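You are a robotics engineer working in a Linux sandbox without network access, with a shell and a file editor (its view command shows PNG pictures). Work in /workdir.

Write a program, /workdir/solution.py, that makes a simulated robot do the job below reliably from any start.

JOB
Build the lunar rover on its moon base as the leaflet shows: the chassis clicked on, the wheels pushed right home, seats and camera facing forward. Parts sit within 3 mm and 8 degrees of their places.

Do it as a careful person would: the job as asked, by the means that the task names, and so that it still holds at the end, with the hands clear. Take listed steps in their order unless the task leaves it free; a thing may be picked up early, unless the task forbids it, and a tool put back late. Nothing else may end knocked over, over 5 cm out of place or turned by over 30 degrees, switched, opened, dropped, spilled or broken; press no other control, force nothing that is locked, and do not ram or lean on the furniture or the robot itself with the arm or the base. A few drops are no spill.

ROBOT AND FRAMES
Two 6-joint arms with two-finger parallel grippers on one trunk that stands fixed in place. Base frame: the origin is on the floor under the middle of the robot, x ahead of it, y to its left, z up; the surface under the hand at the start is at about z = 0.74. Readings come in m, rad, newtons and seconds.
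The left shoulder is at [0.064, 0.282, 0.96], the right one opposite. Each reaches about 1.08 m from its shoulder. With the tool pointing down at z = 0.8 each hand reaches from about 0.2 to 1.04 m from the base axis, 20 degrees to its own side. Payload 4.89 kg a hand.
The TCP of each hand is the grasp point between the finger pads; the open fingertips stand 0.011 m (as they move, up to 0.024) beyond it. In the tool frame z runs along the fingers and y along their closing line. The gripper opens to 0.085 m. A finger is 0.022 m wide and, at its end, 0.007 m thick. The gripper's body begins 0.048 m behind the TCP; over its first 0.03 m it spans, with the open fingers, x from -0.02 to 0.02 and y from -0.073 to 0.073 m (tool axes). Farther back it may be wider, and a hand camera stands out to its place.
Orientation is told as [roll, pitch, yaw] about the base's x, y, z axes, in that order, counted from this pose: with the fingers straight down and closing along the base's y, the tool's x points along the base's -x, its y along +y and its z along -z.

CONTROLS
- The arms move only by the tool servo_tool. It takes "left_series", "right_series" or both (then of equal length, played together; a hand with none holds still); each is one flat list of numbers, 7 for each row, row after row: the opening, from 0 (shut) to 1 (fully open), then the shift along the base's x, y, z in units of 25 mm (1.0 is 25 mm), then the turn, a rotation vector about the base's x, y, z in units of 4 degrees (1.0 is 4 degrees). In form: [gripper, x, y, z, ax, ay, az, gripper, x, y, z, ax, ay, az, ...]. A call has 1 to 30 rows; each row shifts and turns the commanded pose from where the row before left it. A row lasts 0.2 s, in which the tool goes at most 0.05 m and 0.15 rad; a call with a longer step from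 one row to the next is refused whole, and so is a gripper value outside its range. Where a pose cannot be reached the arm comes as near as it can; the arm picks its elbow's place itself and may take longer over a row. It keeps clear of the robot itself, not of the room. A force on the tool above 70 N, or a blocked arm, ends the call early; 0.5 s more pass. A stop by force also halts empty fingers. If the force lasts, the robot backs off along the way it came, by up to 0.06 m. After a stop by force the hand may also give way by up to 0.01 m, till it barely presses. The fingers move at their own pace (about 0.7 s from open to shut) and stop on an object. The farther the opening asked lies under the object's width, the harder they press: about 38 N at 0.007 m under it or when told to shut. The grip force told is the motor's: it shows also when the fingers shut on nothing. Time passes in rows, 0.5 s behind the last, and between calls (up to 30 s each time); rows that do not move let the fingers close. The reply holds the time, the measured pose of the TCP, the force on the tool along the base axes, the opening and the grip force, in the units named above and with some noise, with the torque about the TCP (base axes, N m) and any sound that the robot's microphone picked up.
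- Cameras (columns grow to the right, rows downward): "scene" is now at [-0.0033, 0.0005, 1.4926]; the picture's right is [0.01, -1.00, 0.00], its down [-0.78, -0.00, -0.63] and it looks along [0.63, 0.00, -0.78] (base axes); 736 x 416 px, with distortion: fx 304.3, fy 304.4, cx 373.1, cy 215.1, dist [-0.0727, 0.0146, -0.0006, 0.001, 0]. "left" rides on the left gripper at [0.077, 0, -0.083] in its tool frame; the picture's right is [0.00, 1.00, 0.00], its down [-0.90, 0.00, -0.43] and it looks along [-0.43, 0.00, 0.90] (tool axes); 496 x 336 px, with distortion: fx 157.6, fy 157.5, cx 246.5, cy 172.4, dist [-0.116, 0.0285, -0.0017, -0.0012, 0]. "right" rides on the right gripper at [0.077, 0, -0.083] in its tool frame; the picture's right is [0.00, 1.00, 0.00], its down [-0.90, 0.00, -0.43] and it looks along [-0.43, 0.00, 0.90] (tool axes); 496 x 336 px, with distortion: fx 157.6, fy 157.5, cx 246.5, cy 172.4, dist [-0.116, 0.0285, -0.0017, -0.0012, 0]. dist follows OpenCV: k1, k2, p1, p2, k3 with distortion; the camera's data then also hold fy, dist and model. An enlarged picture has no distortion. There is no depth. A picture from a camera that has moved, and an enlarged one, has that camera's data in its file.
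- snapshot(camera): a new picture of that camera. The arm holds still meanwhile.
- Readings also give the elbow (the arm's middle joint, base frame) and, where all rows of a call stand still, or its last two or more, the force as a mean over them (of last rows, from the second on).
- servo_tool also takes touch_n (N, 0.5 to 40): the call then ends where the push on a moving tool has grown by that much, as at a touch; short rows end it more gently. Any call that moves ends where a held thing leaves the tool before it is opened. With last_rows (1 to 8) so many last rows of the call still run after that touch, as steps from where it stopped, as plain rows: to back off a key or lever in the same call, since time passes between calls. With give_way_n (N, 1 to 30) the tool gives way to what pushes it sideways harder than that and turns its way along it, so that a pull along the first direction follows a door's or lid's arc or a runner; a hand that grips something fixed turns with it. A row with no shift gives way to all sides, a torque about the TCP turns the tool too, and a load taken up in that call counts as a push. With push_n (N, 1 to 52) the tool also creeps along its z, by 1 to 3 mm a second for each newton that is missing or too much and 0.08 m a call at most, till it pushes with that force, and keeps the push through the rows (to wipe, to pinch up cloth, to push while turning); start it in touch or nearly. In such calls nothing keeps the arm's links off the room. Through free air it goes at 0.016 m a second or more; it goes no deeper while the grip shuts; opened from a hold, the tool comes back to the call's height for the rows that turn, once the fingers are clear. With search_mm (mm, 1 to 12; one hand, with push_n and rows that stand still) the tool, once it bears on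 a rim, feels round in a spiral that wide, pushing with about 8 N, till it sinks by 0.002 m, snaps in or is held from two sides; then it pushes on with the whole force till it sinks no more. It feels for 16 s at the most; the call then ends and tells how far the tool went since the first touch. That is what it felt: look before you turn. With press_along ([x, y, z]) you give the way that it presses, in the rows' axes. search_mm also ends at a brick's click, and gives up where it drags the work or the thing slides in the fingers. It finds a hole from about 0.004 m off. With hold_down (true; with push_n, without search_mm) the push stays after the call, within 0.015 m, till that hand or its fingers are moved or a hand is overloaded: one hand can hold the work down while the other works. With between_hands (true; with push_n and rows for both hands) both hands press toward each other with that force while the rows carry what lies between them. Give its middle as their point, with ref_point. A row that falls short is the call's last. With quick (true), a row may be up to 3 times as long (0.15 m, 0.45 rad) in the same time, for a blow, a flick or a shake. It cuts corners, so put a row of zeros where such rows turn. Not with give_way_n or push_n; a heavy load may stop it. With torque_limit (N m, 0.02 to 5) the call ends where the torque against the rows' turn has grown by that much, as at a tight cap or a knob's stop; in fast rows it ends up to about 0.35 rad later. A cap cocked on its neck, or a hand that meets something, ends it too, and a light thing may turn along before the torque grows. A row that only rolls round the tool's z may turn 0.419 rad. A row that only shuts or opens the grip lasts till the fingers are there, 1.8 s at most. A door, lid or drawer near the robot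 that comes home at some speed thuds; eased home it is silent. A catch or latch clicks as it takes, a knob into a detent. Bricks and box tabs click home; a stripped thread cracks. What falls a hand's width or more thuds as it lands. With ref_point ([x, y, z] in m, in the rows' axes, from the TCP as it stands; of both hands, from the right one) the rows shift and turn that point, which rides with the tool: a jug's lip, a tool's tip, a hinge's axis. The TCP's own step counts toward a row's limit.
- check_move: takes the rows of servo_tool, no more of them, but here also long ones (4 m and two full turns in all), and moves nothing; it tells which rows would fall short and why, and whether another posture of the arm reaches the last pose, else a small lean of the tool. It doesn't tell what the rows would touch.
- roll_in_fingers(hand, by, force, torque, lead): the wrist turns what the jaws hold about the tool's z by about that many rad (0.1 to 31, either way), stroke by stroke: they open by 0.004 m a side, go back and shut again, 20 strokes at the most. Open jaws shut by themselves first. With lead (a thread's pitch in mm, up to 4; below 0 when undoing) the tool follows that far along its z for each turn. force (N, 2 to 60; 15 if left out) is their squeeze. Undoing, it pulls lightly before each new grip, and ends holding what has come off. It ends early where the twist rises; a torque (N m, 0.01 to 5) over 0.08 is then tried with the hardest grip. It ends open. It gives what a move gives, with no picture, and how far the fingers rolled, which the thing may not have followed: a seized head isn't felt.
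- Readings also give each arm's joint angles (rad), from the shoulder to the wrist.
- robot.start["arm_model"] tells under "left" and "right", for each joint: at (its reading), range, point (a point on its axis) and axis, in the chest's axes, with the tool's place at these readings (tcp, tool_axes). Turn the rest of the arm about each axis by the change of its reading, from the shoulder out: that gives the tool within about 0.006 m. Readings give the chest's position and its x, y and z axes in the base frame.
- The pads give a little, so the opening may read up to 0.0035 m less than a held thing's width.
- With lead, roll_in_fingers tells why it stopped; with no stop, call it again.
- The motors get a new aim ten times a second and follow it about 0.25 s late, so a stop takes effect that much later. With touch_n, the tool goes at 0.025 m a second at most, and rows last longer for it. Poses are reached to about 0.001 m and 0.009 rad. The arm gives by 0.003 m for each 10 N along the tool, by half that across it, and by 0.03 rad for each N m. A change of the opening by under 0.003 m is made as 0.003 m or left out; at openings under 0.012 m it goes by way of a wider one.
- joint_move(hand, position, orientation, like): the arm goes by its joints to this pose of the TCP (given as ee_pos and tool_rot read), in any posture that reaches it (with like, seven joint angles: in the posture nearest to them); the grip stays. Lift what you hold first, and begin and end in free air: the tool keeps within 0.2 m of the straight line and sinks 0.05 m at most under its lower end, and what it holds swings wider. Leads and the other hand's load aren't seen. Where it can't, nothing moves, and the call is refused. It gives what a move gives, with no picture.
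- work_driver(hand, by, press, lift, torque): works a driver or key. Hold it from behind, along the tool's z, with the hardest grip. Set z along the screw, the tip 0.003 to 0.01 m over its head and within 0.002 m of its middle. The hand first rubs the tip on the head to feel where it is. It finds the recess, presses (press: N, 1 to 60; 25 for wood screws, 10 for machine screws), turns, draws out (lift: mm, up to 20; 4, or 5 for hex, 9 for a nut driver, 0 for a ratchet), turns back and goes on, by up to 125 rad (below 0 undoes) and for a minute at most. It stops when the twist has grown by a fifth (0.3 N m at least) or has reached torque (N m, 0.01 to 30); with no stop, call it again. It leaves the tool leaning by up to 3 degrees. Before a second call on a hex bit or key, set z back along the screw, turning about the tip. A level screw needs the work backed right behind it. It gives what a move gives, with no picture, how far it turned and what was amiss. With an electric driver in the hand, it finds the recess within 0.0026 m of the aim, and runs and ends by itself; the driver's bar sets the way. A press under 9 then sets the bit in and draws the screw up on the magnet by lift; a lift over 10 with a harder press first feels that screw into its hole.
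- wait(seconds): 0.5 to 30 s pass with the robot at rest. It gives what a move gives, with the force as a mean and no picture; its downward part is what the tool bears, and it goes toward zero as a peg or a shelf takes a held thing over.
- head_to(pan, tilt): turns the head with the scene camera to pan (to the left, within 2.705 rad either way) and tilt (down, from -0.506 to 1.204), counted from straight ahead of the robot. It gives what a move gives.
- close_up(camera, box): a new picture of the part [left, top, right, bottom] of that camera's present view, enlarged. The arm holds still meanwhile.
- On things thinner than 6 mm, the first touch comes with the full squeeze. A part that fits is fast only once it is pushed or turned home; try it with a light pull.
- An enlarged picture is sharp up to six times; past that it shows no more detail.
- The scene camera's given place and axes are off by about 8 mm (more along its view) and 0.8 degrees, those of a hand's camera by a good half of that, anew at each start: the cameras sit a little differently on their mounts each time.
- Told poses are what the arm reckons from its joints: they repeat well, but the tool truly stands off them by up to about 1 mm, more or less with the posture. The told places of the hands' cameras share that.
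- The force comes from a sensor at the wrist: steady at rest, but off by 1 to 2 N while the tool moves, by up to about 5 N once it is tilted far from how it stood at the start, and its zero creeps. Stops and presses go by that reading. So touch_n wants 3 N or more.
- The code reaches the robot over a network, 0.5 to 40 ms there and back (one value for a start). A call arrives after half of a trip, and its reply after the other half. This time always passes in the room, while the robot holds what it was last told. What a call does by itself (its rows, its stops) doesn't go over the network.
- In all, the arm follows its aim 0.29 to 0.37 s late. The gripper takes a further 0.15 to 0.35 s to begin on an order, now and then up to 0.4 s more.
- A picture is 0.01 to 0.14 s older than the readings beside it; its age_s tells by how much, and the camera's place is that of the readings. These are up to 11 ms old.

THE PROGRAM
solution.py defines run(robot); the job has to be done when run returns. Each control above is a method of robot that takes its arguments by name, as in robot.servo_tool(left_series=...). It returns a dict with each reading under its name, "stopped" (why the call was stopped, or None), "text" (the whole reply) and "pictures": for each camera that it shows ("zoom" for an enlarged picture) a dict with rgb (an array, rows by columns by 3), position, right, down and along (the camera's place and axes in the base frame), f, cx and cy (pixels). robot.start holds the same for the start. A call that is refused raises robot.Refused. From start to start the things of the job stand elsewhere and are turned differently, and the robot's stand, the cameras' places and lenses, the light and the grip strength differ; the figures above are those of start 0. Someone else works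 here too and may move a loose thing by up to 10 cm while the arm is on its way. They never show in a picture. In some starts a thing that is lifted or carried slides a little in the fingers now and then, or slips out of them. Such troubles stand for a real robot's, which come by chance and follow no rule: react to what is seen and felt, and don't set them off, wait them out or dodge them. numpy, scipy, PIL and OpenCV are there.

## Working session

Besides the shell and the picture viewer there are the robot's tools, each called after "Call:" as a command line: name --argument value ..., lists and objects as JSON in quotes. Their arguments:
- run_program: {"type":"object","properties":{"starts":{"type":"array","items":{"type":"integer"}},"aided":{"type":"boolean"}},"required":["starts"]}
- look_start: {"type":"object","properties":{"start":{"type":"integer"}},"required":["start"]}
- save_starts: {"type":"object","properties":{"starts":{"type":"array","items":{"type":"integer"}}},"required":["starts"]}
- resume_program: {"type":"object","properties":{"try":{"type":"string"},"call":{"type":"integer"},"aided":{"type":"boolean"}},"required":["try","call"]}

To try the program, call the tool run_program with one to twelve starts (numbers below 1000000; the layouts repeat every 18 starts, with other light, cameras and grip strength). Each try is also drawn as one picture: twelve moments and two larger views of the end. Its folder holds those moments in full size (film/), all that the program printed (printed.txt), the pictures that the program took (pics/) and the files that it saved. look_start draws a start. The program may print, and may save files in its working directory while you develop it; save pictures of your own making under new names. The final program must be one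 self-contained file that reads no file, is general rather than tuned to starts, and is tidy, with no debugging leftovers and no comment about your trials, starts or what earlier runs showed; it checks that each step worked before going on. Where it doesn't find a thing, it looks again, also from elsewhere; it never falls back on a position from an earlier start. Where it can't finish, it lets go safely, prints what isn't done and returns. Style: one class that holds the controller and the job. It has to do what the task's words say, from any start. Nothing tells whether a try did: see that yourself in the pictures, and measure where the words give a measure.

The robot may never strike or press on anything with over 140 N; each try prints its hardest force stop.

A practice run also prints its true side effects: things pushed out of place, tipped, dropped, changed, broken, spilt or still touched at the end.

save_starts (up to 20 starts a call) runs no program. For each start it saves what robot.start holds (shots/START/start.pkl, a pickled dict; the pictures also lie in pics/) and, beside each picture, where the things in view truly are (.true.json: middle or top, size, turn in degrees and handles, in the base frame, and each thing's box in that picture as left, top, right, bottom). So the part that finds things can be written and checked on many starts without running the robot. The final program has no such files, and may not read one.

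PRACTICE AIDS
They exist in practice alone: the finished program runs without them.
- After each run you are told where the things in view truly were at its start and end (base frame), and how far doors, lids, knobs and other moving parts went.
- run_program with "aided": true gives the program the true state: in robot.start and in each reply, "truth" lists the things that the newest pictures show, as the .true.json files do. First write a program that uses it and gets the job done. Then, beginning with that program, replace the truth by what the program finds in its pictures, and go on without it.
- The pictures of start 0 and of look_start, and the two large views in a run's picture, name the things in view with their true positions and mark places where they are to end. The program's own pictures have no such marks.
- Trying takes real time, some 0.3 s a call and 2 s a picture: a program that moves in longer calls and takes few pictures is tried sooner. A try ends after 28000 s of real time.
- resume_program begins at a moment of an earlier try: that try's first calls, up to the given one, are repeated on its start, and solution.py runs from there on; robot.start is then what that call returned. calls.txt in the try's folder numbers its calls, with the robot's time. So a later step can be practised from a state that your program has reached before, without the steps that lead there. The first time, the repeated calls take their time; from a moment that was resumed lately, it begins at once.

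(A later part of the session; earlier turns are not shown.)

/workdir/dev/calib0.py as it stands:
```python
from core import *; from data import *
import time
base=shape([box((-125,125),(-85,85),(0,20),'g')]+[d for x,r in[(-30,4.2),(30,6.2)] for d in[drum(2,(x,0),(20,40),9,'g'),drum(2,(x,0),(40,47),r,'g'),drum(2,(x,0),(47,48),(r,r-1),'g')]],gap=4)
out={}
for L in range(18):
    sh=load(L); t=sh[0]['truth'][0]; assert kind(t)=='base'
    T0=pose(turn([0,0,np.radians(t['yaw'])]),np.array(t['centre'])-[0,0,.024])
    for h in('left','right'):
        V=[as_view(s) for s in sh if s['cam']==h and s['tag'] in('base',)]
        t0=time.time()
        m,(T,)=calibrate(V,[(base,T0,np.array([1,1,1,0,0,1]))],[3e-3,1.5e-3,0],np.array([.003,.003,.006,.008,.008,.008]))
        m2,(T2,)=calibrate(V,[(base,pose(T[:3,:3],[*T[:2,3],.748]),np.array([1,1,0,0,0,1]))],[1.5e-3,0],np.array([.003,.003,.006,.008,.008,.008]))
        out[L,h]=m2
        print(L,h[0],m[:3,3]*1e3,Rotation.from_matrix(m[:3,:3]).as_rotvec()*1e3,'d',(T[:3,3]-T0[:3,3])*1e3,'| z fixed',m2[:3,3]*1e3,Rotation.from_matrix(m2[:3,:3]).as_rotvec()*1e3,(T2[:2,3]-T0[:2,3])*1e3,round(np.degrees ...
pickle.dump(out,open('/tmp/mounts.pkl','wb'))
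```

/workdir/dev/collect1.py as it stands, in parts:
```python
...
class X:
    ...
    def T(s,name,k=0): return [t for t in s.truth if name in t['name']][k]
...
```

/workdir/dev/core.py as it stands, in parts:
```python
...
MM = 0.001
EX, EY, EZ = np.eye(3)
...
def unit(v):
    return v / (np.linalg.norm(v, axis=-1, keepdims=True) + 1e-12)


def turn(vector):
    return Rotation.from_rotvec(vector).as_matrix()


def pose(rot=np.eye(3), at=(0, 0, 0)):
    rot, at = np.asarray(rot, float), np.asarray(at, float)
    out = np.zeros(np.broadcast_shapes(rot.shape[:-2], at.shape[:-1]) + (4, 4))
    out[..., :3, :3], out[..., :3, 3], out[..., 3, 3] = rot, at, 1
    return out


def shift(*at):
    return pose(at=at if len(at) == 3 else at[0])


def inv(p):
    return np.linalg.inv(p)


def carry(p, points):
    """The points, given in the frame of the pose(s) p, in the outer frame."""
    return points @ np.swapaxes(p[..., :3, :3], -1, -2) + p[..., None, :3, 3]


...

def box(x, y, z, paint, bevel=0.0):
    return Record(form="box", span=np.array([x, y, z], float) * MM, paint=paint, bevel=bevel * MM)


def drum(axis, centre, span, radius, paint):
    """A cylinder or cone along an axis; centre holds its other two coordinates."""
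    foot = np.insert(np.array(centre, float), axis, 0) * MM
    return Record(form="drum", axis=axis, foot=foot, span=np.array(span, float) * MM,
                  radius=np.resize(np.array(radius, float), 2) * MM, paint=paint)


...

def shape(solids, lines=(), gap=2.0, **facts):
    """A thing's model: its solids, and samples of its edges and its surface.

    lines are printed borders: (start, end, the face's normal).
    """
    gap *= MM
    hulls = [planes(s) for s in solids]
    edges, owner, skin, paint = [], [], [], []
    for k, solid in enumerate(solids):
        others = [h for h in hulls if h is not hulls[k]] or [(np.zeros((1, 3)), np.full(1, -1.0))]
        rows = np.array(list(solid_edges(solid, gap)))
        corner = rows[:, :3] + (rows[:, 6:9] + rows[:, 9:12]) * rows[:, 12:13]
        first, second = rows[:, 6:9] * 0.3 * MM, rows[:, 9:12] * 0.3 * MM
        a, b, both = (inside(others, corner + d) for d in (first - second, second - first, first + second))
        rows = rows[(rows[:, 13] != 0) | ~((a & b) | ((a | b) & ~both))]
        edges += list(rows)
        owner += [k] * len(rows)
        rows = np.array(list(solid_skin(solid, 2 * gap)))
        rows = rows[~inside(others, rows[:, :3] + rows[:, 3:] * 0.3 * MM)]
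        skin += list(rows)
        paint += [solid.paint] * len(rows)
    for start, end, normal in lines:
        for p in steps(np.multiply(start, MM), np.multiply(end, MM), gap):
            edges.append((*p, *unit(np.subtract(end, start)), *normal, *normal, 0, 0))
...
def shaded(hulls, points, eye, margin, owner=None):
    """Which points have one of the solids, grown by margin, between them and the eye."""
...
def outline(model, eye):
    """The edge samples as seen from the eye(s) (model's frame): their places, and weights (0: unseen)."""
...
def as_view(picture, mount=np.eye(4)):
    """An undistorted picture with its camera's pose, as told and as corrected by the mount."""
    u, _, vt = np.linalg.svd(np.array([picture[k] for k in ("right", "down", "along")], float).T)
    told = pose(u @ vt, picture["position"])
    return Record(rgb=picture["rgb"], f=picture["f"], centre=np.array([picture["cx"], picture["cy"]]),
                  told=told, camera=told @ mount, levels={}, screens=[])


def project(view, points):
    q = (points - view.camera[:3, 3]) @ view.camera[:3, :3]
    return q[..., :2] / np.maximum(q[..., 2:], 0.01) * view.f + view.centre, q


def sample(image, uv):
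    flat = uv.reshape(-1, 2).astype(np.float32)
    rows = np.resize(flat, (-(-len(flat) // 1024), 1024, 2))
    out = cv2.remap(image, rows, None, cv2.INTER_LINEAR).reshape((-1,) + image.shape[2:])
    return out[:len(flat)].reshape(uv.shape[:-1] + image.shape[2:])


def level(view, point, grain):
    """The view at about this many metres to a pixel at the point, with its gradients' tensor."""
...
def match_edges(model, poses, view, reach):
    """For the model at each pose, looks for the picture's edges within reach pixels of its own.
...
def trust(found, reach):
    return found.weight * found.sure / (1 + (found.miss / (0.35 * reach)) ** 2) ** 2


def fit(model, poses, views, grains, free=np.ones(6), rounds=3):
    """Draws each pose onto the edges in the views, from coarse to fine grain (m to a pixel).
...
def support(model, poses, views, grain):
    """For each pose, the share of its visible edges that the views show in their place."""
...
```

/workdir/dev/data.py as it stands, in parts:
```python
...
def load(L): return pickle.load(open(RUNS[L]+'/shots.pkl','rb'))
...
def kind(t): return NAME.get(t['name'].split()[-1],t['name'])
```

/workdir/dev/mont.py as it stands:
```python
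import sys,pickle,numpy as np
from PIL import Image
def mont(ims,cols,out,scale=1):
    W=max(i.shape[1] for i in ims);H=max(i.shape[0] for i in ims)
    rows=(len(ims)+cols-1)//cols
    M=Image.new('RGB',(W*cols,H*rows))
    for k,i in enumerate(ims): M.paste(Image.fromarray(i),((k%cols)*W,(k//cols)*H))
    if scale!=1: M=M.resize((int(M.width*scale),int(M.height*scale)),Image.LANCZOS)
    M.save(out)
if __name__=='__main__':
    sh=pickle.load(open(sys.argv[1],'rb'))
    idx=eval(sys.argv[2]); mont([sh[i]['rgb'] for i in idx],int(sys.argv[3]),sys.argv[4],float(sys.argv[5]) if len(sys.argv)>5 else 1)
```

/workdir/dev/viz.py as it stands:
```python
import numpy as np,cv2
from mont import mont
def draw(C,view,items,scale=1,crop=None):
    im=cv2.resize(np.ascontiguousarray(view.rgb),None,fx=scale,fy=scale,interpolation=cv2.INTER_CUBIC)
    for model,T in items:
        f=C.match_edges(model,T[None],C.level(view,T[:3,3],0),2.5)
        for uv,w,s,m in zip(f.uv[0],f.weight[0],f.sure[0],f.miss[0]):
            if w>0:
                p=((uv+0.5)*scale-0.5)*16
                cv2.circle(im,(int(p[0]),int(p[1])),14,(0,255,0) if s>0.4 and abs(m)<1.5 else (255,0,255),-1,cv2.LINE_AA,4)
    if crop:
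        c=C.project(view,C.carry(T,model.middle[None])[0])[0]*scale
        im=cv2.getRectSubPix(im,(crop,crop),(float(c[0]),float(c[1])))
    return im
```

View /tmp/m.png

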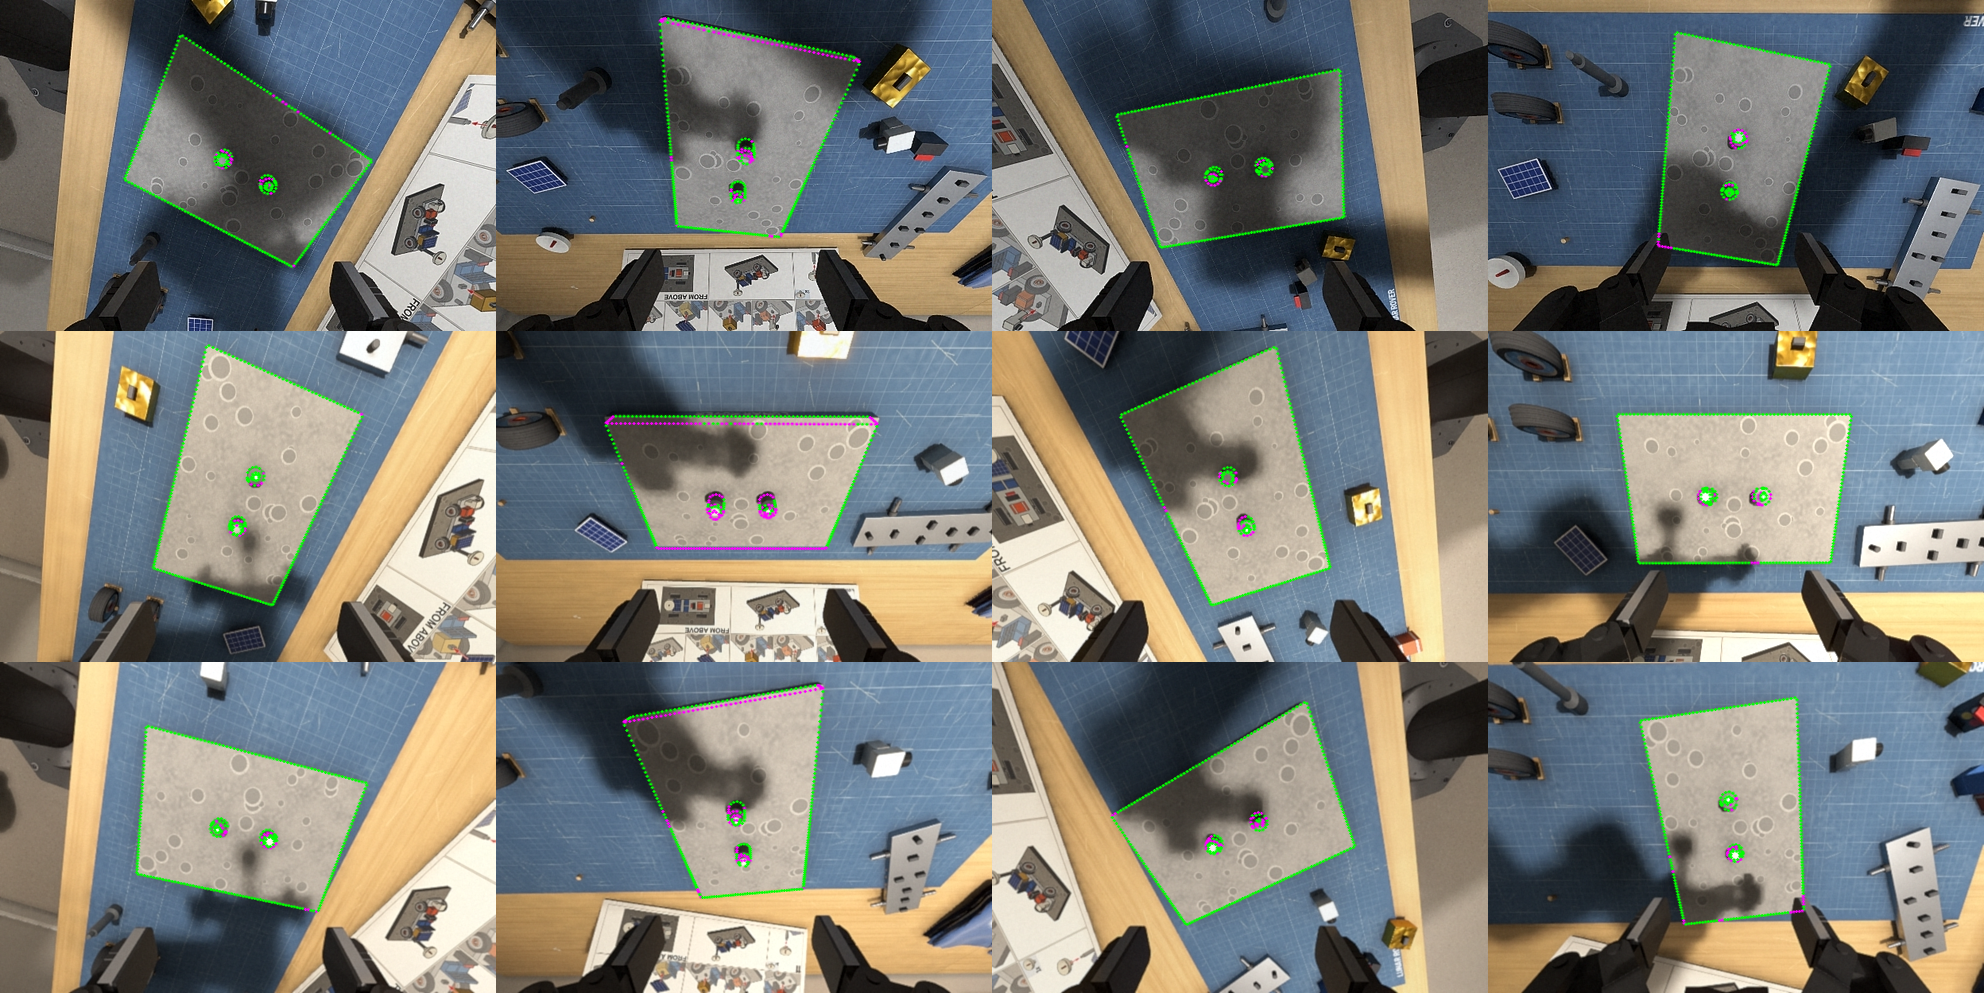

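```bash
cd /workdir/dev; python3 - <<'E'
s=open('core.py').read()
s=s.replace('''def shape(solids, lines=(), gap=2.0, **facts):
    """A thing's model: its solids, and samples of its edges and its surface.

    lines are printed borders: (start, end, the face's normal).
    """''','''def shape(solids, lines=(), gap=2.0, clear_from=-np.inf, **facts):
    """A thing's model: its solids, and samples of its edges and its surface.

    lines are printed borders: (start, end, the face's normal). Edges under the height clear_from
    are left out, as shadows blur them.
    """''')
s=s.replace('''        rows = rows[(rows[:, 13] != 0) | ~((a & b) | ((a | b) & ~both))]
''','''        rows = rows[((rows[:, 13] != 0) | ~((a & b) | ((a | b) & ~both))) & (rows[:, 2] > clear_from * MM)]
''')
open('core.py','w').write(s)
s=open('calib0.py').read().replace(',gap=4)',',gap=4,clear_from=19)').replace("print(L,h[0],m[:3,3]*1e3,Rotation.from_matrix(m[:3,:3]).as_rotvec()*1e3,'d',(T[:3,3]-T0[:3,3])*1e3,'| z fixed',m2[:3,3]*1e3,Rotation.from_matrix(m2[:3,:3]).as_rotvec()*1e3,(T2[:2,3]-T0[:2,3])*1e3,round(np.degrees(np.arctan2(T2[1,0],T2[0,0])),2),support(base,T2,V,0),round(time.time()-t0,1))","print(L,h[0],round((T[2,3]-T0[2,3])*1e3,1),support(base,T2,V,0),end='; ')")
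open('calib0.py','w').write(s)
E
python3 calib0.py
cat > geo2.py <<'E'
import sys
from core import *; from data import *; import core as C
from viz import draw; from mont import mont
M=pickle.load(open('/tmp/mounts.pkl','rb'))
def peg(x,y,z,p): return box((x-p.px,x+p.px),(y-p.py,y+p.py),(z,z+p.ph),'dark')
def circle(y,r,n=24):
    t=np.arange(n+1)*2*np.pi/n; r=r/np.cos(np.pi/n); P=np.c_[r*np.cos(t),np.full(n+1,y),r*np.sin(t)]
    return [(a,b,EY*np.sign(y)) for a,b in zip(P,P[1:])]
def rect(x,y,z): 
    P=[(-x,-y,z),(x,-y,z),(x,y,z),(-x,y,z)]; return [(a,b,EZ) for a,b in zip(P,P[1:]+P[:1])]
G={
'seat':(dict(x=12,x1=12,y=12.5,h=12,bx=7,H=39,s0=18.5,ds=7,sw=1.2,by=12.5),lambda p:shape([box((-p.x,p.x),(-p.y,p.y),(0,p.h),'b',.3),box((p.bx,p.x1),(-p.by,p.by),(p.h,p.H),'b',1)],[((p.bx,-10,p.s0+k*p.ds+e*p.sw),(p.bx,10,p.s0+k*p.ds+e*p.sw),-EX) for k in range(3) for e in(-1,1)]),[0,0,19.5],[]),
'console':(dict(x=7,y=15,H=30,bx=15,by=10,b0=24.5,b1=29.5),lambda p:shape([box((-p.x,p.x),(-p.y,p.y),(0,p.H),'b',.3),box((p.x,p.bx),(-p.by,p.by),(p.b0,p.b1),'b',1)]),[4,0,15],[]),
'camera':(dict(x=7,y=10,h=22,x0=-14,x1=10,hy=10,H=38,r=6,lz=30,lx=-23),lambda p:shape([box((-p.x,p.x),(-p.y,p.y),(0,p.h),'b',.3),box((p.x0,p.x1),(-p.hy,p.hy),(p.h,p.H),'b',1.5),drum(0,(0,p.lz),(p.lx,p.x0),p.r,'b')]),[-6.5,0,19],[]),
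'chest':(dict(x=13,y=18,H=20,s0=10.5,s1=13.5),lambda p:shape([box((-p.x,p.x),(-p.y,p.y),(0,p.H),'b',.3)],[((-p.x,s*y,p.H),(p.x,s*y,p.H),EZ) for s in(-1,1) for y in(p.s0,p.s1)]+[((k*p.x,s*y,0),(k*p.x,s*y,p.H),k*EX) for s in(-1,1) for k in(-1,1) for y in(p.s0,p.s1)]),[0,0,10],[]),
'battery':(dict(x=16,y=19,H=22,px=3,py=6,ph=8),lambda p:shape([box((-p.x,p.x),(-p.y,p.y),(0,p.H),'b',.3),peg(0,0,p.H,p)]),[0,0,15],[]),
'roof':(dict(x=20,y=28,h=10,H=14,ix=18.7,iy=26.7),lambda p:shape([box((-p.x,p.x),(-p.y,p.y),(p.h,p.H),'b'),box((-13,13),(-23,23),(0,p.h),'b')],rect(p.ix,p.iy,p.H)),[0,0,7],[]),
'mast':(dict(R=10,h=14,h2=18,r=6,H=62,t=3.5,T=72),lambda p:shape([drum(2,(0,0),(0,p.h),p.R,'g'),drum(2,(0,0),(p.h,p.h2),(p.R,p.r),'g'),drum(2,(0,0),(p.h2,p.H),p.r,'g'),drum(2,(0,0),(p.H,p.T),p.t,'g')]),[0,0,36],[]),
'dish':(dict(R=24,h0=18,h1=25,f0=2.8,f1=1.8,fz=17,T=31),lambda p:shape([drum(2,(0,0),(0,12),8,'g'),drum(2,(0,0),(12,p.h0),(8,p.R),'g'),drum(2,(0,0),(p.h0,p.h1),p.R,'g'),drum(2,(0,0),(p.h1,p.T),(p.f0,p.f1),'g')]),[0,0,15.5],['fz']),
'wheel':(dict(R=24,w=7.4,R1=22.4,W=9,r=17.5,hub=7.5,hole=3.5),lambda p:shape([drum(1,(0,0),(-p.w,p.w),p.R,'g'),drum(1,(0,0),(-p.W,-p.w),(p.R1,p.R),'g'),drum(1,(0,0),(p.w,p.W),(p.R,p.R1),'g')],[l for s in(-1,1) for r,n in((p.r,36),(p.hub,18),(p.hole,9)) for l in circle(s*p.W,r,n)]),[0,0,0],[]),
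'chassis':(dict(x=100,y=28,H=12,px=3,py=6,ph=8,x1=-86,x2=-55,x3=-26,x4=9,sy=14.5,x5=52,x6=88,r=4,mh=12,a1=-60.4,a2=64.5,az=6,ar=3,ay=52.5,cy=34,cr=5),lambda p:shape([box((-p.x,p.x),(-p.y,p.y),(0,p.H),'g',.3)]+[peg(x,y,p.H,p) for x,y in[(p.x1,0),(p.x2,0),(p.x3,0),(p.x4,p.sy),(p.x4,-p.sy),(p.x5,0)]]+[drum(2,(p.x6,0),(p.H,p.H+p.mh),p.r,'g')]+[drum(1,(a,p.az),sorted((s*y0,s*y1)),r,'g') for a in(p.a1,p.a2) for s in(-1,1) for y0,y1,r in[(p.y,p.cy,p.cr),(p.cy,p.ay,p.ar)]]),[0,0,12],[]),
}
INST={k:[] for k in G}
for L in range(18):
    sh=load(L)
    for i,t in enumerate(sh[0]['truth']):
        k=kind(t)
        if k in G and (k=='wheel' or (t['tilt']<1 and abs(t['foot_top_z'][0]-.748)<.0005)) and (not sys.argv[1:] or k in sys.argv[1:]):
            S=[s for s in sh if s['tag'].endswith(f':{i}')]
            if any(u['name']==t['name'] and u['centre']==t['centre'] for u in S[-1]['truth']):
                R=turn([0,0,np.radians(t['yaw'])]); T=pose(R,t['centre']-R@np.array(G[k][2])*MM)
                T[2,3]=.772 if k=='wheel' else .748
                INST[k].append(Record(L=L,T=T,V=[as_view(s,M[L,s['cam']]) for s in S]))
ims=[]
for name in sys.argv[1:] or G:
    par,mk,_,fixed=G[name]; I=INST[name][:18]; keys=[k for k in par if k not in fixed]; free=np.array([1,1,.05,0,0,1])
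    m=mk(Record(**par))
    for o in I: o.T=fit(m,o.T,o.V,(.8e-3,.5e-3),free*[1,1,0,0,0,1])[0]
    for it,(grain,reach) in enumerate([(.6e-3,4)]*2+[(0,4)]*2+[(0,2.5)]*4):
        m=mk(Record(**par)); ms=[]
        for k in keys:
            m2=mk(Record(**{**par,k:par[k]+1e-3}))
            if len(m2.point)!=len(m.point): m2=mk(Record(**{**par,k:par[k]-1e-3})); ms.append((m2,-1e-3))
            else: ms.append((m2,1e-3))
        n=len(keys); H=np.eye(n)*3; g=np.zeros(n); back=[]
        for o in I:
            A=[];b=[];w=[];T=o.T
            for j,v in enumerate(o.V):
                f=match_edges(m,T[None],level(v,T[:3,3],grain),reach); eye=carry(inv(T),v.camera[None,:3,3]); p0=outline(m,eye)[0][0]
                cols=[np.sum(((outline(m2,eye)[0][0]-p0)/e)@T[:3,:3].T*f.gradient[0],1) if len(m2.point)==len(m.point) else np.zeros(len(p0)) for m2,e in ms]
                sv=np.zeros((len(p0),9)); sv[:,3*j:3*j+3]=-f.gradient[0]*1e-3
                A.append(np.c_[np.array(cols).T,np.c_[f.gradient[0]*1e-3,np.cross(f.points[0]-T[:3,3],f.gradient[0])*1e-2]*[1,1,0,0,0,1],sv]);b.append(f.miss[0]);w.append(trust(f,reach*1.5)[0])
            A=np.concatenate(A);b=np.concatenate(b);w=np.concatenate(w); h=(A.T*w)@A; r=(A.T*w)@b
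            dv=np.concatenate([(v.camera[:3,3]-v.__dict__.setdefault('c0',v.camera[:3,3].copy()))*1e3 for v in o.V]); r[n+6:]-=dv*20
            D=np.linalg.inv(h[n:,n:]+np.diag([1]*6+[20]*9)); H+=h[:n,:n]-h[:n,n:]@D@h[n:,:n]; g+=r[:n]-h[:n,n:]@D@r[n:]; back.append((D,h[n:,:n],r[n:]))
        x=np.linalg.solve(H,g)
        for k,d in zip(keys,x): par[k]+=d
        for o,(D,hb,r) in zip(I,back):
            y=D@(r-hb@x); o.T=pose(turn(y[3:6]*1e-2)@o.T[:3,:3],o.T[:3,3]+y[:3]*1e-3)
            for j,v in enumerate(o.V): v.camera=shift(y[6+3*j:9+3*j]*1e-3)@v.camera
    print(name,len(I),{k:round(float(v),1) for k,v in par.items()},'\n  sup',np.array([support(m,o.T,o.V,.4e-3)[0] for o in I]),'shift rms',np.std([(v.camera[:3,3]-v.c0)*1e3 for o in I for v in o.V],0),flush=True)
    ims+=[draw(C,v,[(m,I[1].T)],2,320) for v in I[1].V]
mont(ims,6,'/tmp/m.png')
E
time python3 geo2.py
```

```text
0 l 0.1 [0.87]; 0 r -1.0 [0.87]; 1 l 0.2 [0.88]; 1 r -0.1 [0.87]; 2 l 0.0 [0.88]; 2 r 0.1 [0.89]; 3 l -0.7 [0.82]; 3 r -0.5 [0.86]; 4 l -0.5 [0.86]; 4 r -0.3 [0.88]; 5 l -0.7 [0.87]; 5 r -0.4 [0.87]; 6 l -0.1 [0.83]; 6 r -0.3 [0.88]; 7 l -1.6 [0.86]; 7 r -0.3 [0.89]; 8 l -0.9 [0.87]; 8 r -0.7 [0.88]; 9 l 0.1 [0.81]; 9 r -1.2 [0.83]; 10 l 1.3 [0.85]; 10 r 0.2 [0.86]; 11 l 0.3 [0.89]; 11 r -0.6 [0.9]; 12 l -0.5 [0.86]; 12 r -0.4 [0.86]; 13 l 0.5 [0.88]; 13 r -0.7 [0.9]; 14 l -0.2 [0.86]; 14 r -0.8 [0.87]; 15 l -0.5 [0.88]; 15 r -1.2 [0.85]; 16 l -0.3 [0.84]; 16 r -0.9 [0.87]; 17 l 0.1 [0.88]; 17 r -1.3 [0.87]; seat 18 {'x': 11.9, 'x1': 12.1, 'y': 12.5, 'h': 11.9, 'bx': 7.0, 'H': 39.3, 's0': 19.0, 'ds': 7.2, 'sw': 1.4, 'by': 12.5} 
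  sup [0.65 0.72 0.79 0.76 0.68 0.74 0.71 0.65 0.73 0.82 0.55 0.69 0.72 0.72 0.73 0.72 0.69 0.75] shift rms [0.18 0.19 0.1 ]
console 14 {'x': 7.0, 'y': 15.0, 'H': 30.2, 'bx': 14.5, 'by': 10.0, 'b0': 25.7, 'b1': 29.4} 
  sup [0.82 0.86 0.79 0.79 0.84 0.76 0.86 0.82 0.81 0.84 0.79 0.82 0.74 0.86] shift rms [0.18 0.22 0.08]
camera 17 {'x': 6.9, 'y': 9.9, 'h': 23.1, 'x0': -14.2, 'x1': 10.2, 'hy': 10.3, 'H': 38.3, 'r': 6.1, 'lz': 30.6, 'lx': -22.9} 
  sup [0.76 0.81 0.75 0.72 0.74 0.74 0.82 0.79 0.71 0.77 0.71 0.77 0.72 0.67 0.72 0.73 0.77] shift rms [0.19 0.21 0.1 ]
chest 14 {'x': 13.0, 'y': 18.0, 'H': 20.3, 's0': 10.5, 's1': 13.6} 
  sup [0.82 0.82 0.8  0.8  0.82 0.84 0.72 0.86 0.82 0.8  0.83 0.84 0.77 0.85] shift rms [0.19 0.25 0.1 ]
battery 14 {'x': 15.9, 'y': 19.0, 'H': 22.1, 'px': 3.0, 'py': 6.0, 'ph': 7.3} 
  sup [0.84 0.82 0.87 0.8  0.84 0.69 0.89 0.84 0.86 0.71 0.87 0.84 0.85 0.84] shift rms [0.2  0.19 0.12]
roof 15 {'x': 20.1, 'y': 28.1, 'h': 14.4, 'H': 14.6, 'ix': 18.4, 'iy': 26.3} 
  sup [0.62 0.62 0.62 0.64 0.65 0.65 0.66 0.65 0.67 0.65 0.64 0.62 0.64 0.66 0.64] shift rms [0.2  0.13 0.12]
mast 16 {'R': 9.9, 'h': 14.0, 'h2': 18.2, 'r': 5.9, 'H': 62.5, 't': 3.5, 'T': 71.5} 
  sup [0.62 0.74 0.74 0.75 0.76 0.68 0.75 0.77 0.72 0.71 0.79 0.79 0.73 0.65 0.72 0.77] shift rms [0.19 0.13 0.09]
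dish 12 {'R': 24.2, 'h0': 17.6, 'h1': 25.6, 'f0': 2.3, 'f1': 1.9, 'fz': 17.0, 'T': 30.6} 
  sup [0.9  0.9  0.9  0.87 0.86 0.88 0.89 0.91 0.9  0.89 0.88 0.88] shift rms [0.24 0.14 0.1 ]
wheel 18 {'R': 24.2, 'w': 7.1, 'R1': 22.1, 'W': 9.1, 'r': 17.6, 'hub': 7.9, 'hole': 5.0} 
  sup [0.72 0.73 0.72 0.72 0.76 0.76 0.73 0.76 0.72 0.76 0.74 0.77 0.73 0.74 0.72 0.73 0.76 0.76] shift rms [0.23 0.15 0.1 ]bash:  2514 Killed                     python3 geo2.py

real	1m45.157s
user	0m35.349s
sys	0m30.041s
```

View /tmp/m.png

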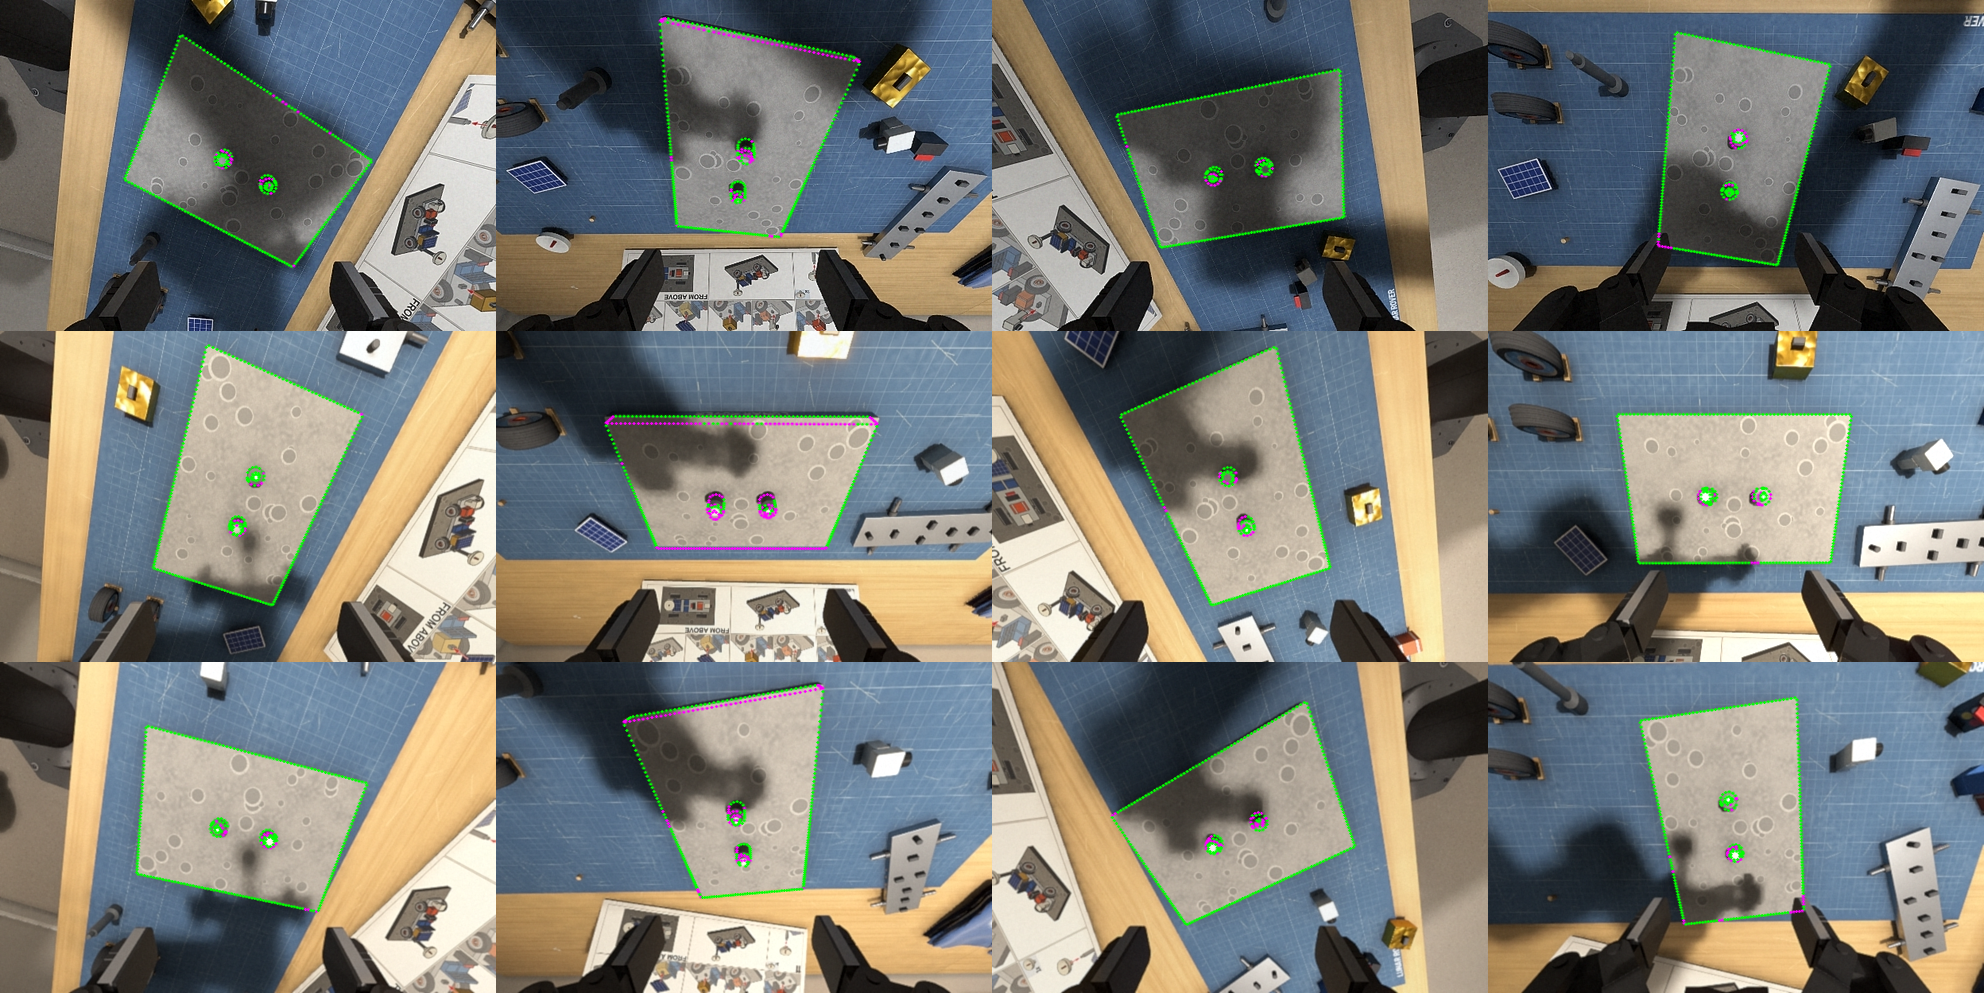

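```bash
cd /workdir/dev; sed -i "s/rect(p.ix,p.iy,p.H)),\[0,0,7\],\[\])/rect(p.ix,p.iy,p.H)),[0,0,7],['h'])/; s/h=10,H=14,ix/h=11,H=14,ix/" geo2.py; time python3 geo2.py chassis roof
```

```text
chassis 18 {'x': 100.0, 'y': 28.0, 'H': 12.5, 'px': 2.9, 'py': 5.8, 'ph': 7.2, 'x1': -86.3, 'x2': -55.3, 'x3': -26.2, 'x4': 9.0, 'sy': 14.5, 'x5': 52.2, 'x6': 88.3, 'r': 3.8, 'mh': 11.2, 'a1': -60.9, 'a2': 65.1, 'az': 6.4, 'ar': 2.2, 'ay': 52.8, 'cy': 33.9, 'cr': 5.5} 
  sup [0.7  0.69 0.65 0.62 0.68 0.73 0.58 0.65 0.72 0.65 0.71 0.66 0.69 0.72 0.63 0.64 0.63 0.7 ] shift rms [0.16 0.18 0.13]
roof 15 {'x': 20.3, 'y': 28.5, 'h': 11.0, 'H': 11.7, 'ix': 18.7, 'iy': 26.7} 
  sup [0.92 0.95 0.93 0.94 0.91 0.93 0.94 0.91 0.94 0.94 0.92 0.9  0.9  0.93 0.93] shift rms [0.22 0.9  0.1 ]
real	0m57.381s
user	1m10.963s
sys	0m0.783s
```

View /tmp/m.png

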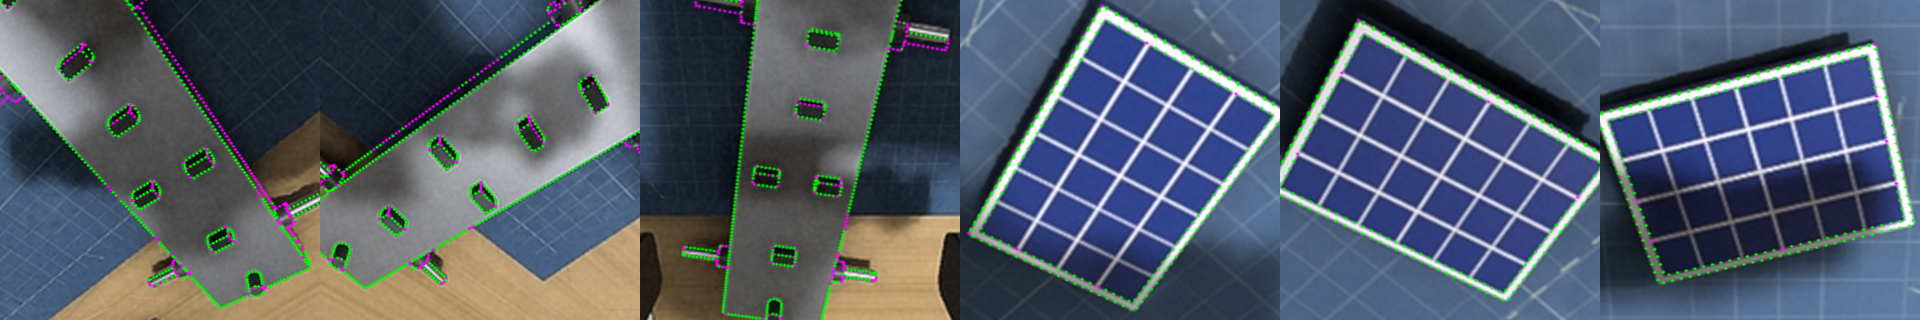

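```bash
cd /workdir/dev; python3 - <<'E'
s=open('core.py').read()
s=s.replace('''def box(x, y, z, paint, bevel=0.0):
    return Record(form="box", span=np.array([x, y, z], float) * MM, paint=paint, bevel=bevel * MM)


def drum(axis, centre, span, radius, paint):
    """A cylinder or cone along an axis; centre holds its other two coordinates."""
    foot = np.insert(np.array(centre, float), axis, 0) * MM
    return Record(form="drum", axis=axis, foot=foot, span=np.array(span, float) * MM,
                  radius=np.resize(np.array(radius, float), 2) * MM, paint=paint)
''','''def box(x, y, z, paint="", bevel=0.0, sharp=True):
    """A block; a single figure reaches to both sides. Only a sharp solid's edges are looked for."""
    span = np.array([(-s, s) if np.isscalar(s) else sorted(s) for s in (x, y, z)]) * MM
    return Record(form="box", span=span, paint=paint, bevel=bevel * MM, sharp=sharp)


def drum(axis, centre, span, radius, paint="", sharp=True):
    """A cylinder or cone along an axis; centre holds its other two coordinates."""
    foot = np.insert(np.array(centre, float), axis, 0) * MM
    return Record(form="drum", axis=axis, foot=foot, span=np.array(span) * MM,
                  radius=np.resize(radius, 2) * MM, paint=paint, sharp=sharp)


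def border(corners, normal):
    """The printed lines round a polygon on a face with this normal."""
    return [(a, b, normal) for a, b in zip(corners, np.roll(corners, -1, 0))]


def frame(x, y, z, normal):
    return border([(-x, -y, z), (x, -y, z), (x, y, z), (-x, y, z)], normal)


def circle(z, radius):
    t = np.linspace(0, 2 * np.pi, round(2 * radius), endpoint=False)
    radius /= np.cos(t[1] / 2)
    return border(np.c_[radius * np.cos(t), radius * np.sin(t), np.full_like(t, z)], EZ if z > 0 else -EZ)
''')
s=s.replace('''def shape(solids, lines=(), gap=2.0, clear_from=-np.inf, **facts):
    """A thing's model: its solids, and samples of its edges and its surface.

    lines are printed borders: (start, end, the face's normal). Edges under the height clear_from
    are left out, as shadows blur them.
    """''','''def shape(solids, lines=(), gap=2.0, **facts):
    """A thing's model: its solids, and samples of its edges and its surface.

    lines are printed borders: (start, end, the face's normal).
    """''')
s=s.replace('''        rows = rows[((rows[:, 13] != 0) | ~((a & b) | ((a | b) & ~both))) & (rows[:, 2] > clear_from * MM)]
''','''        rows = rows[((rows[:, 13] != 0) | ~((a & b) | ((a | b) & ~both))) & solid.sharp]
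''')
open('core.py','w').write(s)
E
cat > models.py <<'E'
from core import *

SIDES = (-1, 1)
SOCKET = frame(3.3, 6.3, 0, -EZ)
PEGS = [(-86, 0), (-55, 0), (-26, 0), (9, -14.5), (9, 14.5), (52, 0)]
AXLES = (-60.7, 64.8)

MODELS = dict(
    mat=shape([box(400, 160, (-8, -0.5), sharp=False), box(400, 160, (-0.5, 0), "mat")], gap=12),
    leaflet=shape([box(210, (0, 282), (-1, 0), "white")], gap=10),
    base=shape(
        [box(125, 85, (0, 19.5), "black", sharp=False), box(125, 85, (19.5, 20), "grey")]
        + [solid for x, r in ((-30, 4.2), (30, 6.2)) for solid in (
            drum(2, (x, 0), (20, 40), 9, "black"), drum(2, (x, 0), (40, 47), r, "grey"),
            drum(2, (x, 0), (47, 48), (r, r - 1), "grey"))], gap=4),
    chassis=shape(
        [box(100, 28, (0, 12), "grey", 0.3), drum(2, (88, 0), (12, 23.5), 3.8, "black")]
        + [box((x - 3, x + 3), (y - 6, y + 6), (12, 19.5), "black") for x, y in PEGS]
        + [drum(1, (x, 6), (-y, y), r, sharp=False) for x in AXLES for y, r in ((34, 5.5), (52.5, 3))], gap=3),
    wheel=shape(
        [drum(2, (0, 0), (-7, 7), 24, "black"), drum(2, (0, 0), (-8.9, -7), (22, 24), "black"),
         drum(2, (0, 0), (7, 8.9), (24, 22), "black"), drum(2, (0, 0), (-8.95, 8.95), 17.5, sharp=False),
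         drum(2, (0, 0), (-9, 9), 7.9, "red", sharp=False)],
        [line for side in SIDES for r in (17.5, 7.9) for line in circle(9 * side, r)], gap=2.5),
    seat=shape(
        [box(12, 12.5, (0, 12), "navy", 0.3), box((7, 12), 12.5, (12, 39), "navy", 1)],
        SOCKET + [((7, -10, z + e), (7, 10, z + e), -EX) for z in (19, 26, 33) for e in (-1.4, 1.4)]),
    console=shape([box(7, 15, (0, 30), "black", 0.3), box((7, 14.7), 10, (25.3, 29.3), "red", 1)], SOCKET),
    chest=shape(
        [box(13, 18, (0, 20), "orange", 0.3)],
        SOCKET + [line for y in (-13.5, -10.5, 10.5, 13.5) for line in (
            ((-13, y, 20), (13, y, 20), EZ), ((13, y, 0), (13, y, 20), EX), ((-13, y, 0), (-13, y, 20), -EX))]),
    camera=shape(
        [box(7, 10, (0, 22.5), "white", 0.3), box((-14, 10), 10.2, (22.5, 38), "white", 1.5),
         drum(0, (0, 30.3), (-23, -14), 6, "black")], SOCKET),
    battery=shape([box(16, 19, (0, 22), "gold", 0.3), box(3, 6, (22, 29.5), "black")], SOCKET),
    roof=shape(
        [box(13, 23, (0, 11), "navy"), box(20, 28, (11, 13.7), "navy", sharp=False), box(20, 28, (13.7, 14.2), "navy")],
        SOCKET + frame(18.4, 26.4, 14.2, EZ)),
    mast=shape(
        [drum(2, (0, 0), (0, 14), 10, "grey"), drum(2, (0, 0), (14, 18), (10, 6), "grey"),
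         drum(2, (0, 0), (18, 62), 6, "grey"), drum(2, (0, 0), (62, 71.5), 3.5, "grey")], circle(0, 4.3)),
    dish=shape(
        [drum(2, (0, 0), (0, 12), 8, "white"), drum(2, (0, 0), (12, 17.5), (8, 24), "white"),
         drum(2, (0, 0), (17.5, 25.3), 24, "white"), drum(2, (0, 0), (25.3, 30.5), (2.3, 1.9), "red")], circle(0, 4)),
)
E
cat > col.py <<'E'
from core import *; from data import *; from models import MODELS
M=pickle.load(open('/tmp/mounts.pkl','rb'))
MID=dict(seat=[0,0,19.5],console=[4,0,15],camera=[-6.5,0,19],chest=[0,0,10],battery=[0,0,15],roof=[0,0,7],mast=[0,0,36],dish=[0,0,15.5],wheel=[0,0,0],chassis=[0,0,12],base=[0,0,24])
def truepose(t):
    k=kind(t); R=turn([0,0,np.radians(t['yaw'])])
    if k=='wheel': R=R@turn([np.pi/2,0,0])
    return pose(R,t['centre']-R@np.array(MID[k])*MM)
if __name__=='__main__':
  rows=[]
  for L in range(18):
    sh=load(L); tr=sh[0]['truth']
    mat=[t for t in tr if kind(t)=='mat']
    for i,t in enumerate(tr):
        k=kind(t)
        if k not in MID or not(k=='wheel' or t['tilt']<1): continue
        S=[s for s in sh if s['tag'].endswith(f':{i}') or (k=='base' and s['tag']=='base')]
        if not S or not any(u['name']==t['name'] and u['centre']==t['centre'] for u in S[-1]['truth']): continue
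        V=[as_view(s,M[L,s['cam']]) for s in S]; m=MODELS[k]; T=fit(m,truepose(t),V,(.8e-3,.5e-3),np.array([1,1,0,0,0,1]))[0]
        for v,s in zip(V,S):
            eye=carry(inv(T),v.camera[None,:3,3]); ok=(np.sum(unit(eye-m.skin)*m.skin_normal,1)>.25)&~shaded(m.hulls,m.skin+m.skin_normal*.3e-3,eye,0)
            im=cv2.GaussianBlur(v.rgb.astype(np.float32),(0,0),1.5)
            c=sample(im,project(v,carry(T,m.skin[ok]))[0])
            px=im[::4,::4].reshape(-1,3); lr=np.log((px[:,2]+2)/(px[:,0]+2))
            matpx=px[lr>.35]; tab=px[lr<-.35]
            rows.append(dict(L=L,cam=s['cam'],k=k,c=c,paint=m.skin_paint[ok],up=(m.skin_normal[ok]@T[:3,:3].T)[:,2]>.7,mat=matpx[::max(1,len(matpx)//300)],tab=tab[::max(1,len(tab)//300)]))
  pickle.dump(rows,open('/tmp/col.pkl','wb'))
E
time python3 col.py; cat > col2.py <<'E'
import pickle,numpy as np,cv2
from mont import mont
np.set_printoptions(precision=2,suppress=True,linewidth=190)
rows=pickle.load(open('/tmp/col.pkl','rb'))
def ch(c): 
    l=np.log(c+3); return np.stack([l[...,0]-l[...,1],l[...,2]-l[...,1]],-1)
ref={}
for L in range(18):
  for cam in('left','right'):
    m=np.concatenate([r['mat'] for r in rows if r['L']==L and r['cam']==cam]); m=m[m.mean(1)>np.median(m.mean(1))]; ref[L,cam]=np.median(ch(m),0)
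R=np.mean(list(ref.values()),0); print('mat',R,np.std(list(ref.values()),0))
sets={}
for r in rows:
    off=ref[r['L'],r['cam']]-R
    for p in set(r['paint']):
        if p: c=r['c'][r['paint']==p]; sets.setdefault(r['k']+' '+p,[]).append(np.c_[ch(c)-off,c.mean(1)])
    for p in('mat','tab'): sets.setdefault(p,[]).append(np.c_[ch(r[p])-off,r[p].mean(1)])
ims=[]
for k,v in sets.items():
    v=np.concatenate(v); im=np.zeros((300,300,3),np.float32)
    for j,(a,b) in enumerate([(130,256),(55,130),(0,55)]):
        w=v[(v[:,2]>=a)&(v[:,2]<b)]; h=np.histogram2d(-w[:,1],w[:,0],100,[(-1.2,1.8),(-1.2,1.8)])[0]/len(v)
        im[...,j]=cv2.resize(np.log1p(h*5000)/4.5,(300,300),interpolation=cv2.INTER_NEAREST)
    im=np.clip(im*255,0,255).astype(np.uint8); im[120,::3]=128; im[::3,120]=128
    for q in (20,70,170,220,270): im[q,::8]=90; im[::8,q]=90
    cv2.putText(im,k,(5,290),0,.6,(255,255,255)); ims.append(im)
    print(k,np.median(v,0),np.percentile(v[:,2],[5,95]))
mont(ims,6,'/tmp/m.png')
E
python3 col2.py
```

```text
mat [-0.23  0.18] [0.03 0.03]
base black [-0.08  0.05 62.78] [ 19.85 133.45]
base grey [  0.04  -0.08 152.6 ] [ 52.42 201.35]
mat [ -0.23   0.19 107.08] [ 34.45 153.09]
tab [  0.21  -0.38 141.87] [ 36.28 212.55]
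wheel black [ 0.02 -0.02 58.39] [ 23.93 102.14]
wheel red [ 0.65 -0.19 60.88] [28.25 83.95]
seat navy [-0.31  0.37 41.94] [ 20.87 127.2 ]
console black [-0.1   0.14 26.84] [11.9  98.77]
console red [ 0.98 -0.11 65.54] [ 36.11 153.61]
camera white [ 0.01 -0.04 99.88] [ 45.55 249.89]
camera black [-0.    0.   37.04] [16.15 85.48]
battery gold [ 0.26 -0.99 59.49] [ 18.46 184.84]
battery black [ 0.13 -0.23 41.21] [ 19.38 126.28]
roof navy [-0.08  0.27 96.1 ] [ 36.85 168.43]
mast grey [-0.03  0.01 51.42] [26.13 97.24]
dish white [  0.03  -0.09 201.14] [ 81.16 253.07]
dish red [ 0.81 -0.13 98.78] [ 49.8  154.03]
chassis black [ 0.03 -0.05 59.32] [ 25.77 118.87]
chassis grey [  0.03  -0.05 121.89] [ 47.95 235.05]
chest orange [ 0.76 -0.43 68.48] [ 28.18 186.39]
real	0m22.723s
user	0m22.108s
sys	0m0.438s
```

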